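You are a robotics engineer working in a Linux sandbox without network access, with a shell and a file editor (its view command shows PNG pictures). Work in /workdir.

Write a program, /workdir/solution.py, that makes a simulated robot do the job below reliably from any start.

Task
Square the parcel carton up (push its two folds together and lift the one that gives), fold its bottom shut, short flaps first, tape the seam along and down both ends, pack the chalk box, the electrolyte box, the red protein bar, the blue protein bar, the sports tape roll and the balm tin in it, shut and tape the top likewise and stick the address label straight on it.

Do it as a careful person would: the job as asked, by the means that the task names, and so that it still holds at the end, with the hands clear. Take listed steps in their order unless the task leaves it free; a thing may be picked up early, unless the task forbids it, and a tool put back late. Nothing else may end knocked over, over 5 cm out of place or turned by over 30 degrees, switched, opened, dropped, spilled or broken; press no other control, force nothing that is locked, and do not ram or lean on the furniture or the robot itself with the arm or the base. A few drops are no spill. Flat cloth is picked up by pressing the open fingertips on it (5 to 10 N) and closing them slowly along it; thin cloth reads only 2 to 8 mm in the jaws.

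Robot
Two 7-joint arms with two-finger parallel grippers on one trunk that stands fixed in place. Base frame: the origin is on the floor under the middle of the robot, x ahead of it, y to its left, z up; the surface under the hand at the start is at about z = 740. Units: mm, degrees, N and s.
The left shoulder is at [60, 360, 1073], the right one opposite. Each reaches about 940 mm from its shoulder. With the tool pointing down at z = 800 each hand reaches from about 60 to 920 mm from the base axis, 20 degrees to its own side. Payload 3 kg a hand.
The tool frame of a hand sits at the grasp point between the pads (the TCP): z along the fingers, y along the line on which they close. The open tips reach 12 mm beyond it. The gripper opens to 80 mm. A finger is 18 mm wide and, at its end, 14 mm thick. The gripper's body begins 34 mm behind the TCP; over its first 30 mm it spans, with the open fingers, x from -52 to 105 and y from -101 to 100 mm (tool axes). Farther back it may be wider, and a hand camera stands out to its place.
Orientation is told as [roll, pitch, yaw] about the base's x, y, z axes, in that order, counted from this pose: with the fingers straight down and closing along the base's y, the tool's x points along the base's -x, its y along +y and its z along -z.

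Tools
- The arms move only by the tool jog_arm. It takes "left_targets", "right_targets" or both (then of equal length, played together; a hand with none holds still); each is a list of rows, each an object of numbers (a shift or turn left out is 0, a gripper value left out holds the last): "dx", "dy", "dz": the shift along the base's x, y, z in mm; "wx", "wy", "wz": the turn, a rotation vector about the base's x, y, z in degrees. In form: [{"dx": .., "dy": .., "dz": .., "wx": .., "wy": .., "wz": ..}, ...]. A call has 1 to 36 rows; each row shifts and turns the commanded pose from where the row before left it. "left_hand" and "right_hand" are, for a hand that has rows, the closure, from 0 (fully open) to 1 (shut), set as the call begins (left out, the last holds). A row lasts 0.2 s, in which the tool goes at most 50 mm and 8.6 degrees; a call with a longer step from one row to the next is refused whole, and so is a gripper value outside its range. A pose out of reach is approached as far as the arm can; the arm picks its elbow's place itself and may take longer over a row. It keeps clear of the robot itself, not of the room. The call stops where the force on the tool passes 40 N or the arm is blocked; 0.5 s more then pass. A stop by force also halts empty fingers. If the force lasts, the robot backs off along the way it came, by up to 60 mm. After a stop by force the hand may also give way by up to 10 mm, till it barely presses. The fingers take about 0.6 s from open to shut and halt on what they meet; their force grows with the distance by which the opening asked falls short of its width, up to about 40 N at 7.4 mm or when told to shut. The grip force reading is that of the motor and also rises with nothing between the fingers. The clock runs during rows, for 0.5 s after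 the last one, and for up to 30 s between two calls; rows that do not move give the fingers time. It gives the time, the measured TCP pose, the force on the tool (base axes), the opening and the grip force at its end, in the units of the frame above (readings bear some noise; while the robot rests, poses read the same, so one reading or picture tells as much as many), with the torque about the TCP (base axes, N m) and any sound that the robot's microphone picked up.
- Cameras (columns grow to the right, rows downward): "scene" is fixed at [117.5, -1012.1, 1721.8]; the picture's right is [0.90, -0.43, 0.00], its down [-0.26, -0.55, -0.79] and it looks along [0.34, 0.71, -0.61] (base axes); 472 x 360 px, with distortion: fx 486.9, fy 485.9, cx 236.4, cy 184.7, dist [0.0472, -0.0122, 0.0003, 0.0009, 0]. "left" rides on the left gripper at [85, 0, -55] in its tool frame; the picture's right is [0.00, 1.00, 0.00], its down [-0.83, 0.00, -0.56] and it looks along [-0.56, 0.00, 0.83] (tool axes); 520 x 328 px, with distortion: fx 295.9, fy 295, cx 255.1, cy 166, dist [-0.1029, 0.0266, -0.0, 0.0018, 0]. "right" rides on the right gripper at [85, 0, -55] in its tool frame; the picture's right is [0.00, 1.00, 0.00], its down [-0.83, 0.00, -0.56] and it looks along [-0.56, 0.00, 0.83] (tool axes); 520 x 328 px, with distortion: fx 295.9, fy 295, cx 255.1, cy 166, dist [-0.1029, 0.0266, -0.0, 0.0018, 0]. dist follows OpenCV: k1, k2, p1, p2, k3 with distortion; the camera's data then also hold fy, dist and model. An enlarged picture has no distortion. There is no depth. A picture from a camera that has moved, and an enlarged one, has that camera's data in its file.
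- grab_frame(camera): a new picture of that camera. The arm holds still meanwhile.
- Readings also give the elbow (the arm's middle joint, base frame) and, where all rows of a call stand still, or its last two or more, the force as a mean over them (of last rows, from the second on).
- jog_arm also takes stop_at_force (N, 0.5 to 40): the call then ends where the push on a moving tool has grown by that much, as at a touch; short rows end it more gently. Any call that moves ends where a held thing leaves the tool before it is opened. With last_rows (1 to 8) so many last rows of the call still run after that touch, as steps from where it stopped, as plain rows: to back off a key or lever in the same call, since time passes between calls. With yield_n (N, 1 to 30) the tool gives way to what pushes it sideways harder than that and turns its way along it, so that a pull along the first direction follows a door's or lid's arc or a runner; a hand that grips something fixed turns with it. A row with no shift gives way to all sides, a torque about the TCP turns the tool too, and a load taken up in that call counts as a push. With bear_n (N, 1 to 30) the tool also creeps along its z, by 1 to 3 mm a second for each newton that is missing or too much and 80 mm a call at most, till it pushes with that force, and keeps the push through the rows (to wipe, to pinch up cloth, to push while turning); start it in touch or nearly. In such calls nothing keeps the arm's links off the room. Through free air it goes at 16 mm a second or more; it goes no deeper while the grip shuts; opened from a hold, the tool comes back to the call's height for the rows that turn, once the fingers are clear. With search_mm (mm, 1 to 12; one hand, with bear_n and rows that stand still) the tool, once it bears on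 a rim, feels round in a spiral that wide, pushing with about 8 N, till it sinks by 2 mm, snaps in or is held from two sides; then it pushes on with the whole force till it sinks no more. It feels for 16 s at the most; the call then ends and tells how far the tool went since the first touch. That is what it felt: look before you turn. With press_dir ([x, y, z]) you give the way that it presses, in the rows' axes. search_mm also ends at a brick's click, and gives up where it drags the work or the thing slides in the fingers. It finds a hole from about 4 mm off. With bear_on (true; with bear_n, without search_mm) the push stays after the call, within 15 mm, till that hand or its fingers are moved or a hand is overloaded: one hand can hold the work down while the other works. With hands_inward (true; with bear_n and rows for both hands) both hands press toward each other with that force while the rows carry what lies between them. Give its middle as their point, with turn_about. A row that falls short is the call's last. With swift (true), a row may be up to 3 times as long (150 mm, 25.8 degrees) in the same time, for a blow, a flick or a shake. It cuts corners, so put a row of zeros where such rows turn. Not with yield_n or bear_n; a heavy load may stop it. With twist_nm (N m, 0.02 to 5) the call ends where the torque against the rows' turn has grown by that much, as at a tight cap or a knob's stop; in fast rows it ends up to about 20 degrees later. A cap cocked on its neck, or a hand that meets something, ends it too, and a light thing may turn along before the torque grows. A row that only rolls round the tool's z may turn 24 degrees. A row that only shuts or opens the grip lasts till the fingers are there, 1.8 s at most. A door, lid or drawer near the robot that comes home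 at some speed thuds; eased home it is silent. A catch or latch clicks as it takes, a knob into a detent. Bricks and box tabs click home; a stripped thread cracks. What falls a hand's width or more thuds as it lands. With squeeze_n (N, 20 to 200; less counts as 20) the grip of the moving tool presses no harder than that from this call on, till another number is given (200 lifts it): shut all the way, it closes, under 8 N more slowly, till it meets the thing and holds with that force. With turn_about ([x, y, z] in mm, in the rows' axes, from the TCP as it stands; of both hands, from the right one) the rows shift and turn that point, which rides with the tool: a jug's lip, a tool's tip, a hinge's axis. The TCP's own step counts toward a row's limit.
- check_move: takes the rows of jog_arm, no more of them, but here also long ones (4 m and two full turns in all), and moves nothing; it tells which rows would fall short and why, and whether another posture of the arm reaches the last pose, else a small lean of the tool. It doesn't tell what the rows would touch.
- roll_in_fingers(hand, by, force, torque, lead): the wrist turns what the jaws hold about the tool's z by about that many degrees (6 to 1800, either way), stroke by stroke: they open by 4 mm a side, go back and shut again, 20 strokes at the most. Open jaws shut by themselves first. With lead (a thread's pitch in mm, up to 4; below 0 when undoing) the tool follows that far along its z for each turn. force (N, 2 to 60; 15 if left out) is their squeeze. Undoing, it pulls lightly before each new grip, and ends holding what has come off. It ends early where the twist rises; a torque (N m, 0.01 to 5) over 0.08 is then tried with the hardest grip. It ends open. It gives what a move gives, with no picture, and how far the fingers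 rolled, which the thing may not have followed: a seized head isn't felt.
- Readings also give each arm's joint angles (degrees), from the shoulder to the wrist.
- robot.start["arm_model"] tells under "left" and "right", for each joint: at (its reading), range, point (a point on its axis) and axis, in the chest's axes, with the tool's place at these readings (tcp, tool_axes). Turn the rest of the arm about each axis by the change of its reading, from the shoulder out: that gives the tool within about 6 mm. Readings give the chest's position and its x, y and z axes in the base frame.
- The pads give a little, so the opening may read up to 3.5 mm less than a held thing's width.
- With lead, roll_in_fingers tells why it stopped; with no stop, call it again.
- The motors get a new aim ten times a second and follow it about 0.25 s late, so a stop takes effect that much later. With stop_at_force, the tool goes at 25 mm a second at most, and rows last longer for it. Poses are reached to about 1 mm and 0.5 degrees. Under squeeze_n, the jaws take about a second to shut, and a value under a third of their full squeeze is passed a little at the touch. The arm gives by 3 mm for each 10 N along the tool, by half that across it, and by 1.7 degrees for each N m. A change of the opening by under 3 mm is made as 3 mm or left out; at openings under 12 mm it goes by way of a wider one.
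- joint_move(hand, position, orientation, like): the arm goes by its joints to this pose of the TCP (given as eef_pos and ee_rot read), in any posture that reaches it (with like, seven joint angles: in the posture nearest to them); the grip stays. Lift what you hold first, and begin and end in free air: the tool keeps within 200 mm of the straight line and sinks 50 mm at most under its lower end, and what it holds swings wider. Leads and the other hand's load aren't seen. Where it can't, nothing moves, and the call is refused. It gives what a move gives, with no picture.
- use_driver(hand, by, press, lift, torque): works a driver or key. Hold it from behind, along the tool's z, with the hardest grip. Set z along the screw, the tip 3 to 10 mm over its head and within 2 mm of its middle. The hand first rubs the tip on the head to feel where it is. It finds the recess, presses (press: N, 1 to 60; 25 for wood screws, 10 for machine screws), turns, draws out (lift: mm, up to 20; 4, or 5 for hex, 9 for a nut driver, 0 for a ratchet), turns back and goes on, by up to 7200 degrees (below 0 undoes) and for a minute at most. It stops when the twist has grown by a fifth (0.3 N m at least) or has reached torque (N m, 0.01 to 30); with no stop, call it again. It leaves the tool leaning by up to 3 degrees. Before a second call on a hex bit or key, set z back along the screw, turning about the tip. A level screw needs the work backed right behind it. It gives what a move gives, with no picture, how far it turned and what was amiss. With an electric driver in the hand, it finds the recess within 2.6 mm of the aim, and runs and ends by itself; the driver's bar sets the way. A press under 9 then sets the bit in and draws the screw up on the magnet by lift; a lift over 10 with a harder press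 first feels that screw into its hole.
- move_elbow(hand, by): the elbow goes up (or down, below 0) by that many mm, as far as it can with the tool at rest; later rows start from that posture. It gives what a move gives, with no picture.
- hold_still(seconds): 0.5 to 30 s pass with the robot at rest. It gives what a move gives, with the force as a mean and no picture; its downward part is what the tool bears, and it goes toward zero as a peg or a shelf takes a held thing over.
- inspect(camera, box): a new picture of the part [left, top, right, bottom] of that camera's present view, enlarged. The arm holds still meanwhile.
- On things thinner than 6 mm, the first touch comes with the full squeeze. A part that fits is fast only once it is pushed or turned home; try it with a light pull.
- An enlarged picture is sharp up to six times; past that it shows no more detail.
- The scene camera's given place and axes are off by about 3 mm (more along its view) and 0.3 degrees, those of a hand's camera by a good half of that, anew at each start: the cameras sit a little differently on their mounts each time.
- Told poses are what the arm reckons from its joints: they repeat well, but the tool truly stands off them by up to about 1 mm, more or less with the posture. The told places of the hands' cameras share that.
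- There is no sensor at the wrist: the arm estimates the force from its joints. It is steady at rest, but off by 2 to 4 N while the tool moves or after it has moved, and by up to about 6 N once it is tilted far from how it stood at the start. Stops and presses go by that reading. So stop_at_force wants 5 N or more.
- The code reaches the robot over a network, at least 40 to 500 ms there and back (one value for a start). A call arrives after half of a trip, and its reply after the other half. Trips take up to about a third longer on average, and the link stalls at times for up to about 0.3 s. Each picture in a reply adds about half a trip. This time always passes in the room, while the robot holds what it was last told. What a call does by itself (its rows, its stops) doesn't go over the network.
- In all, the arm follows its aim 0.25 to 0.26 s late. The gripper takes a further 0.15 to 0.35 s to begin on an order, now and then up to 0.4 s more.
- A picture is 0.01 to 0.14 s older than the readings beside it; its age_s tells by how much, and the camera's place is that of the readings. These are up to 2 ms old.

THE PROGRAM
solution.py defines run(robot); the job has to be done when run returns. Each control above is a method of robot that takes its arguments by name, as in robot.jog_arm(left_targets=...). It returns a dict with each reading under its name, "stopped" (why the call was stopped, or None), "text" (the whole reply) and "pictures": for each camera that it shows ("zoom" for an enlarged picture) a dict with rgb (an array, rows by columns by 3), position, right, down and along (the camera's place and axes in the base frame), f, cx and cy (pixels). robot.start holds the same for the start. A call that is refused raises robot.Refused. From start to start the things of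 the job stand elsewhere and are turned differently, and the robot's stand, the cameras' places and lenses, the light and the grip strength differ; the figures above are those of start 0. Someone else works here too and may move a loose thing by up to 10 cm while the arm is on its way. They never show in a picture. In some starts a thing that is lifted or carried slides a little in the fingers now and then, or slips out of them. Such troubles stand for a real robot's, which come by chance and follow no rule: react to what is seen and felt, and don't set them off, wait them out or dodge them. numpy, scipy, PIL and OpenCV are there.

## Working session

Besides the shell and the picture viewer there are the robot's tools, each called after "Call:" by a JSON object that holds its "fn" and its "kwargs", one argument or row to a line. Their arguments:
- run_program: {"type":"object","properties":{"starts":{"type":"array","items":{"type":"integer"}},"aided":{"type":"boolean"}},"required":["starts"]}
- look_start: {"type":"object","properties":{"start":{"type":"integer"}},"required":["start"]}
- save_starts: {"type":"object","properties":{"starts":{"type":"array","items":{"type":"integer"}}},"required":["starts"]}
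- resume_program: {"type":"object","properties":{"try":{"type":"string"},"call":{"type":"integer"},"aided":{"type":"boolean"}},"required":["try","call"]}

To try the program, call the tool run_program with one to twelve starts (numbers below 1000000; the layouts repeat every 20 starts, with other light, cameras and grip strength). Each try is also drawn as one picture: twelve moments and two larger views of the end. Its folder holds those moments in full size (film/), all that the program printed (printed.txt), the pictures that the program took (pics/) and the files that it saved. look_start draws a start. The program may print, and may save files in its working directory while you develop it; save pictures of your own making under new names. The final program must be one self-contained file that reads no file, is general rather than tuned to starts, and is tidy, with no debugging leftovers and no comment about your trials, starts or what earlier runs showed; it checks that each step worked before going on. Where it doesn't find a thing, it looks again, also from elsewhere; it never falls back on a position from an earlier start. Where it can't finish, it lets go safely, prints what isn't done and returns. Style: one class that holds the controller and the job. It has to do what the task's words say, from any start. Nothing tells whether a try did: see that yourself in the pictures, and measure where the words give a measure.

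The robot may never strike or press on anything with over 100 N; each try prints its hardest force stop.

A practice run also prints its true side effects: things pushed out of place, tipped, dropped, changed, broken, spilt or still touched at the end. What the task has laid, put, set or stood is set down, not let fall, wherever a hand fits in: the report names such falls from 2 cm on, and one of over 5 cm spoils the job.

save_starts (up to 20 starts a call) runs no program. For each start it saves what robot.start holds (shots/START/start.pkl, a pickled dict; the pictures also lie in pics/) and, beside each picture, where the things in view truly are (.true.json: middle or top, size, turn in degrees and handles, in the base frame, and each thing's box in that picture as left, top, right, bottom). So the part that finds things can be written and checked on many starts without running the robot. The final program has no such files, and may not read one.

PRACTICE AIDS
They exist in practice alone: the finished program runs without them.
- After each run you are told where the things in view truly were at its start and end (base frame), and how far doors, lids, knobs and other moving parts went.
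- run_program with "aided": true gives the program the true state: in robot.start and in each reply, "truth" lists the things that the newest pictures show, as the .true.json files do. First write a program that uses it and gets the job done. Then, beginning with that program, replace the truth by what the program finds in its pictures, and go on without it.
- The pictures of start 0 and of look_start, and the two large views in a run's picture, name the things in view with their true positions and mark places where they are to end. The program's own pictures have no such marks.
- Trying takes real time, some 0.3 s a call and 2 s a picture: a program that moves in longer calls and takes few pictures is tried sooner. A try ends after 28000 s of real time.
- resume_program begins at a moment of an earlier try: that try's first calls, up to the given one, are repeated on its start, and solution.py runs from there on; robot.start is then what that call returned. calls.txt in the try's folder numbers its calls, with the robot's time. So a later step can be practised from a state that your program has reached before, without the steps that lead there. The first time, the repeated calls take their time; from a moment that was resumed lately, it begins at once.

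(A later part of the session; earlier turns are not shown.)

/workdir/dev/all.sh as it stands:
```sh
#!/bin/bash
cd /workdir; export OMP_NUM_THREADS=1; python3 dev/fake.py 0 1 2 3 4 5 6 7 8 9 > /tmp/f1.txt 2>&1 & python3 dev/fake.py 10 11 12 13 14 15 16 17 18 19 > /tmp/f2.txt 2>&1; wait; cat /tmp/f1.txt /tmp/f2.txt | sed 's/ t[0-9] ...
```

Call:
{"fn": "resume_program", "kwargs": {
  "try": "117_start239",
  "call": 200,
  "aided": true
}}

```text
start 239: the program ran to its end; ended at 1029 s after 241 calls; force stops 0; side effects: none; picture: runs/122_start239/film.png
truly, at the start (base frame, mm): parcel carton middle [531.0, 112.0, 742.0], turned -79.0 degrees; chalk box middle [748.0, 205.0, 757.0], turned -147.0 degrees; parcel carton inside top [487.0, 103.0, 828.0], turned -79.0 degrees; electrolyte box middle [423.0, 409.0, 753.0], turned 93.0 degrees; red protein bar middle [402.0, 268.0, 749.0], turned -124.0 degrees; blue protein bar middle [639.0, 383.0, 749.0], turned -178.0 degrees; sports tape roll middle [336.0, 393.0, 752.0], turned -133.0 degrees; balm tin middle [533.0, 442.0, 751.0], turned 87.0 degrees; address label middle [656.0, -490.0, 815.0], turned -85.0 degrees; parcel carton back bottom flap middle [473.0, -73.0, 752.0], turned to 0.0 degrees (shut 90.0, open 0.0); parcel carton back wall middle [565.0, -54.0, 752.0], turned to 178.0 degrees (shut 90.0, open 0.0); parcel carton right bottom flap middle [484.0, -107.0, 745.0], turned to -0.0 degrees (shut 90.0, open 0.0); parcel carton right wall middle [572.0, -89.0, 745.0], turned to 2.0 degrees (shut 90.0, open 0.0); parcel carton front bottom flap middle [439.0, 94.0, 742.0], turned to 0.0 degrees (shut 90.0, open 0.0); parcel carton back top flap middle [657.0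, -36.0, 752.0], turned to 0.0 degrees (shut 90.0, open 0.0); parcel carton left bottom flap middle [436.0, 129.0, 749.0], turned to 0.0 degrees (shut 90.0, open 0.0)
truly, at the end (base frame, mm): parcel carton middle [409.0, -62.0, 876.0], turned -63.0 degrees; chalk box middle [748.0, 205.0, 757.0], turned -147.0 degrees; parcel carton inside top [487.0, -22.0, 921.0], turned -63.0 degrees; electrolyte box middle [423.0, 409.0, 753.0], turned 93.0 degrees; blue protein bar middle [639.0, 383.0, 749.0], turned -178.0 degrees; sports tape roll middle [336.0, 393.0, 752.0], turned -133.0 degrees; address label middle [656.0, -490.0, 815.0], turned -85.0 degrees; parcel carton right bottom flap middle [523.0, -93.0, 925.0], turned to 87.6 degrees (shut 90.0, open 0.0); parcel carton right wall middle [542.0, -131.0, 876.0], turned to 89.8 degrees (shut 90.0, open 0.0); parcel carton front bottom flap middle [440.0, -46.0, 953.0], turned to 53.0 degrees (shut 90.0, open 0.0); red tape gun middle [499.0, -339.0, 769.0], turned 7.0 degrees; parcel carton left bottom flap middle [451.0, 47.0, 925.0], turned to 87.6 degrees (shut 90.0, open 0.0); parcel carton back bottom flap middle [534.0, 1.0, 953.0], turned to 52.9 degrees (shut 90.0, open 0.0); parcel carton left wall middle [431.0, 86.0, 876.0], turned to 89.8 degrees (shut 90.0, open 0.0); parcel carton right top flap middle [542.0, -131.0, 787.0], turned to 0.0 degrees (shut 90.0, open 0.0)
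truly, parts that move: parcel carton back bottom flap turns from 90 (shut) to 0 (open) degrees: 0 at the start, 0 to 53 on the way, 52.9 at the end; parcel carton back wall turns from 90 (shut) to 0 (open) degrees: 178 at the start, 90.1 to 178 on the way, 90.2 at the end; parcel carton right bottom flap turns from 90 (shut) to 0 (open) degrees: -0 at the start, -0 to 87.8 on the way, 87.6 at the end; parcel carton right wall turns from 90 (shut) to 0 (open) degrees: 2 at the start, 2 to 89.9 on the way, 89.8 at the end; parcel carton front bottom flap turns from 90 (shut) to 0 (open) degrees: 0 at the start, 0 to 58.5 on the way, 53 at the end; parcel carton back top flap turns from 90 (shut) to 0 (open) degrees: 0 at the start, 0 to 1.4 on the way, 1.4 at the end; parcel carton left bottom flap turns from 90 (shut) to 0 (open) degrees: 0 at the start, 0 to 88 on the way, 87.6 at the end; parcel carton left wall turns from 90 (shut) to 0 (open) degrees: 89.9 at the start, 89.8 to 89.9 on the way, 89.8 at the end
```

```bash
cd /workdir && grep -v "forms\|see " runs/122_start239/log.txt | cut -c1-170 | tail -50
```

```text
46 lifted #216 t504  L [1,-3,-2] o79.8 m36 R [-1,0,-7] o22.0 g24 m16
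47 stood #221 t515 [410, -66, 876] -63.0 90 fbf=53 kbf=53 L [-1,-1,-2] o79.8 m36 R [-2,0,-2] o22.0 m47
48 standing #230 t543 [410, -66, 876] -63.0 90 fbf=53 kbf=53 L [0,0,-2] o79.8 m36 R [-1,-1,-1] o0.0 m56
51 pressed #248 t577 [410, -66, 876] -63.0 90 fbf=53 kbf=53 L [-1,-2,-2] o79.8 m36 R [-1,-1,14] o10.4 m31
52 slid #250 t582 [410, -66, 876] -63.0 90 fbf=53 kbf=53 L [-1,-3,-2] o79.8 m36 R [-1,0,2] o10.1 m28
      plan right room 1 [ 539. -273.  981.]
      plan right room 0 [ 539. -275.  981.]
56 pinched #268 t624 [410, -66, 876] -63.0 90 fbf=53 kbf=53 L [-1,-2,-2] o79.8 m36 R [0,-1,-2] o54.0 m35
57 tilted #270 t631 [410, -66, 876] -63.0 90 fbf=53 L [-1,-1,-2] o79.8 m36 R [-8,0,1] o54.0 m6
58 toppled #274 t638 [410, -66, 876] -63.0 90  L [0,-1,-3] o79.8 m36 R [-1,-2,1] o72.0 m15
60 pressed #291 t672 [410, -66, 876] -63.0 90 fbf=53 L [-1,-1,-2] o79.8 m36 R [-2,-1,12] o10.4 m39
61 slid #293 t677 [410, -66, 876] -63.0 90 fbf=53 kbf=53 L [-2,-1,-2] o79.8 m36 R [3,-2,15] o10.4 m24
63 landing [ 484. -334.    6.] 13, was -45 #300 t689  L [-2,-2,-2] o79.8 m36 R [-2,-1,0] o79.8 m55
      plan right room 2 [ 629. -248.  899.]
66 hangs #311 t719 [410, -66, 876] -63.0 90 fbf=53 kbf=53 L [0,-3,-2] o79.8 m36 R [0,-2,-4] o22.0 m58
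67 turned #313 t724 [410, -66, 876] -63.0 90 fbf=53 kbf=53 L [0,-2,-1] o79.8 m36 R [-1,-1,-6] o22.0 m41
68 laid #316 t738 [410, -66, 876] -63.0 90 fbf=53 L [-1,-2,-3] o79.8 m36 R [1,0,-2] o22.0 m9
70 recovered #323 t750 [410, -66, 876] -63.0 90 fbf=53 kbf=53 L [-2,-2,-2] o79.8 m36 R [0,-1,0] o80.0 m61
73 lifted #335 t781  L [1,-2,-1] o79.8 m36 R [-1,-2,-6] o22.0 g24 m18
74 stood #342 t794 [410, -66, 876] -63.0 90 fbf=53 kbf=53 L [1,-1,-1] o79.8 m36 R [-2,-1,-1] o22.0 m36
75 standing #351 t822 [410, -66, 876] -63.0 90 fbf=53 kbf=53 L [-1,-3,-2] o79.8 m36 R [0,0,0] o0.0 m42
77 pressed #368 t852 [409, -62, 876] -63.0 90 fbf=58 kbf=53 L [-1,0,-1] o79.8 m36 R [-2,-1,14] o10.3 m25
78 slid #370 t857 [409, -62, 876] -63.0 90 fbf=53 kbf=53 L [-1,-1,-1] o79.8 m36 R [0,3,15] o10.0 m24
      plan right room -2 [ 482. -302.  981.]
      plan right room -2 [ 482. -299.  981.]
82 pinched #388 t904 [409, -62, 876] -63.0 90 fbf=53 kbf=53 L [-1,0,0] o79.8 m36 R [0,0,0] o54.2 m23
83 tilted #390 t911 [409, -62, 876] -63.0 90 fbf=53 L [-1,-2,-1] o79.8 m36 R [-1,-1,-2] o54.2 m6
84 toppled #394 t917 [409, -62, 876] -63.0 90  L [-1,-2,-1] o79.8 m36 R [-1,0,1] o72.2 m18
86 pressed #411 t950 [409, -62, 876] -63.0 90 fbf=53 L [-1,-1,-2] o79.8 m36 R [-4,-3,14] o10.2 m28
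87 slid #413 t955 [409, -62, 876] -63.0 90 fbf=53 kbf=53 L [0,-1,0] o79.8 m36 R [4,-3,13] o10.2 m20
89 landing [ 491. -336.    6.] 15, was 15 #418 t964  L [0,-1,-1] o79.8 m36 R [0,-1,0] o79.8 m52
      plan right room 3 [ 620. -322.  899.]
92 hangs #429 t994 [409, -62, 876] -63.0 90 fbf=53 kbf=53 L [0,-1,-1] o79.8 m36 R [0,-1,-5] o22.0 m64
93 turned #431 t999 [409, -62, 876] -63.0 90 fbf=53 kbf=53 L [-2,0,-2] o79.8 m36 R [0,-1,-6] o22.0 m41
94 laid #434 t1012 [409, -62, 876] -63.0 90 fbf=53 L [-1,-1,-1] o79.8 m36 R [0,-1,-2] o22.0 m11
96 recovered #441 t1025 [409, -62, 876] -63.0 90 fbf=53 kbf=53 L [0,0,-2] o79.8 m36 R [0,-1,1] o80.0 m61
```

```bash
cd /workdir && nproc && timeout 560 bash dev/all.sh
```

```text
2
0 site [530. -20.] room 87 reach 0 spot 53 30 aside tape gun [ 480. -380. -77.] spot 59 30 aside chalk box [480. 500. -91.] spot 56 30 slid open_tube.l.carton/arm=-19 draw_gun.r.JOINT=8 put_in.l.carton/arm=-6 stick_label.l.ARMS=-2
1 site [510. -45.] room 94 reach 0 spot 63 30 aside chalk box [620. 380. -9.] spot 50 30 aside blue protein bar [560. 220. 24.] slid open_tube.l.carton/arm=-17 draw_gun.r.JOINT=7 put_in.l.carton/arm=-13 stick_label.l.ARMS=-2
2 site [580. -15.] room 97 reach 0 slid open_tube.l.carton/arm=-12 pick.l.JOINT=4 put_in.l.carton/arm=-6 stick_label.l.ARMS=-2
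3 site [520. -40.] room 48 reach 5 spot 55 30 aside red protein bar [ 600. 300. -101.] slid open_tube.l.blue=-3 open_tube.l.carton/arm=-19 draw_gun.r.JOINT=6 put_in.l.carton/arm=-6 stick_label.l.ARMS=-2
4 site [520. -20.] room 24 reach 2 spot 40 30 aside tape gun [ 600. -320. -28.] slid spot 41 30 open_tube.l.carton/arm=-1 draw_gun.r.JOINT=8 draw_gun.r.ARMS=2 put_in.l.carton/arm=-6 stick_label.l.ARMS=-2
5 site [580. -35.] room 102 reach 0 slid open_tube.l.carton/arm=-11 put_in.l.carton/arm=-6 stick_label.l.ARMS=-2
6 site [475. -45.] room 19 reach 0 spot 45 30 aside tape gun [ 740. -340. 2.] spot 45 30 spot 65 30 rake [116. -31. 0.] merit 32 plan 4 lean -180 cam 49 put_back.r.JOINT=5 open_tube.l.blue=-5 open_tube.l.carton/arm=-18 fold_short.l.JOINT=9 draw_gun.r.JOINT=6 draw_gun.r.ARMS=1 put_in.l.carton/arm=-8 rake.l.JOINT=5 rake.l.red=-8 stick_label.l.ARMS=-2
7 site [485. -35.] room 17 reach 4 spot 52 30 aside tape gun [ 700. -400. 29.] spot 54 30 rake [116. -31. 0.] merit 32 plan 6 lean -180 cam 49 slid open_tube.l.carton/arm=-17 draw_gun.r.JOINT=7 draw_gun.r.ARMS=-1 pick.l.JOINT=5 put_in.l.carton/arm=-10 rake.l.JOINT=6 rake.l.red=-8 stick_label.r.ARMS=-2 stick_label.l.ARMS=-6
8 site [580. -45.] room 63 reach 0 put_in.l.carton/arm=-6 stick_label.l.ARMS=-2
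9 site [480. -35.] room 14 reach 3 spot 45 30 aside tape gun [ 720. -280. 2.] rake [21. 77. 0.] merit 30 plan 35 lean -89 cam -37 spot 62 30 aside chalk box [640. 340. 108.] spot 45 30 spot 65 30 rake [104. 60. 0.] merit 28 plan 11 lean 90 cam 78 slid put_back.r.JOINT=6 rake.l.chalk=-22 rake.l.red=-7 open_tube.l.blue=-3 open_tube.l.carton/arm=-0 fold_short.l.JOINT=9 draw_gun.r.JOINT=7 draw_gun.r.ARMS=-2 put_in.l.carton/arm=-6 stick_label.l.ARMS=-2
10 site [530. -45.] room 111 reach 0 spot 60 30 aside chalk box [640. 320. 159.] slid open_tube.l.blue=-4 open_tube.l.carton/arm=-6 draw_gun.r.JOINT=7 put_in.l.carton/arm=-12 stick_label.l.ARMS=-2
11 site [525. -30.] room 77 reach 13 spot 59 30 aside chalk box [ 640. 360. -161.] rake [-39. -10. 0.] merit 34 plan 39 lean -180 cam 50 spot 30 30 aside blue protein bar [480. 340. -64.] rake.l.blue=-8 stand_up.l.ARMS=-0 draw_gun.r.JOINT=8 put_in.l.carton/arm=-9 stick_label.r.ARMS=1 stick_label.l.ARMS=-4
12 site [580. -20.] room 90 reach 0 slid open_tube.l.red=-12 open_tube.l.blue=-16 open_tube.l.carton/arm=-16 pick.l.JOINT=6 put_in.l.carton/arm=-11 stick_label.l.ARMS=-2
13 site [480. -35.] room 14 reach 3 spot 39 30 aside tape gun [ 740. -340. 2.] spot 61 30 aside electrolyte box [600. 260. 123.] slid spot 39 30 rake [100. 0. 0.] merit 33 plan 10 lean -180 cam 49 open_tube.l.carton/arm=-19 fold_short.l.JOINT=9 draw_gun.r.JOINT=7 draw_gun.r.ARMS=-2 put_in.l.carton/arm=-10 rake.l.balm=-11 stick_label.l.ARMS=-2
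14 site [480. -40.] room 14 reach 0 spot 27 30 aside tape gun [ 780. -280. -6.] spot 27 30 slid open_tube.l.carton/arm=-18 fold_short.l.JOINT=9 draw_gun.r.JOINT=7 draw_gun.r.ARMS=0 put_in.l.carton/arm=-10 stick_label.l.ARMS=-2
15 site [530. -45.] room 105 reach 0 spot 52 30 aside red protein bar [580. 360. -88.] slid open_tube.l.carton/arm=-18 draw_gun.r.JOINT=7 put_in.l.carton/arm=-7 stick_label.l.ARMS=-2
16 site [520. -20.] room 24 reach 2 spot 40 30 aside tape gun [ 600. -320. -28.] slid spot 41 30 rake [ 39. -10. 0.] merit 34 plan 12 lean -180 cam 49 rake [60. 0. 0.] merit 34 plan 11 lean -180 cam 49 open_tube.l.carton/arm=-11 draw_gun.r.JOINT=8 draw_gun.r.ARMS=2 rake.l.chalk=-20 rake.l.red=-8 pick.l.JOINT=5 put_in.l.carton/arm=-12 stick_label.l.ARMS=-2
17 site [530. -20.] room 26 reach 0 spot 37 30 aside tape gun [ 500. -380. -54.] spot 55 30 open_tube.l.carton/arm=-14 draw_gun.r.JOINT=8 put_in.l.carton/arm=-6 stick_label.l.ARMS=-2
18 site [530. -45.] room 85 reach 0 spot 60 30 aside tape gun [ 620. -380. 7.] spot 43 30 aside red protein bar [540. 420. 81.] spot 60 30 slid open_tube.l.sports=-4 draw_gun.r.JOINT=7 put_in.l.carton/arm=-6 stick_label.l.ARMS=-2
19 site [490. -30.] room 21 reach 1 rake [80. 0. 0.] merit 33 plan 13 lean -180 cam 49 open_tube.l.carton/arm=-19 draw_gun.r.JOINT=7 draw_gun.r.ARMS=-3 put_in.l.carton/arm=-5 rake.l.sports=-14 stick_label.l.ARMS=-2
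```

```bash
cd /workdir && python3 dev/final.py && OMP_NUM_THREADS=1 timeout 560 python3 dev/fuzz.py 1 2 3 2>&1 | tail -20
```

```text
1973 lines
1 troubles 10 unclear 1 The parcel is packed, taped and labelled. |  cpu20
2 troubles 7 unclear 2 The parcel is packed, taped and labelled. |  cpu16
3 troubles 10 unclear 4 The parcel is packed, taped and labelled. |  cpu19
```

```bash
cd /workdir && python3 dev/final.py && cp solution.py keep/final_22a.py && grep -c "trace\|truth" solution.py; python3 -m pyflakes solution.py 2>&1 | head; df -h /workdir | tail -1
```

```text
1973 lines
0
python3.13: No module named pyflakes
/dev/vda        252G   28G   54G  35% /
```

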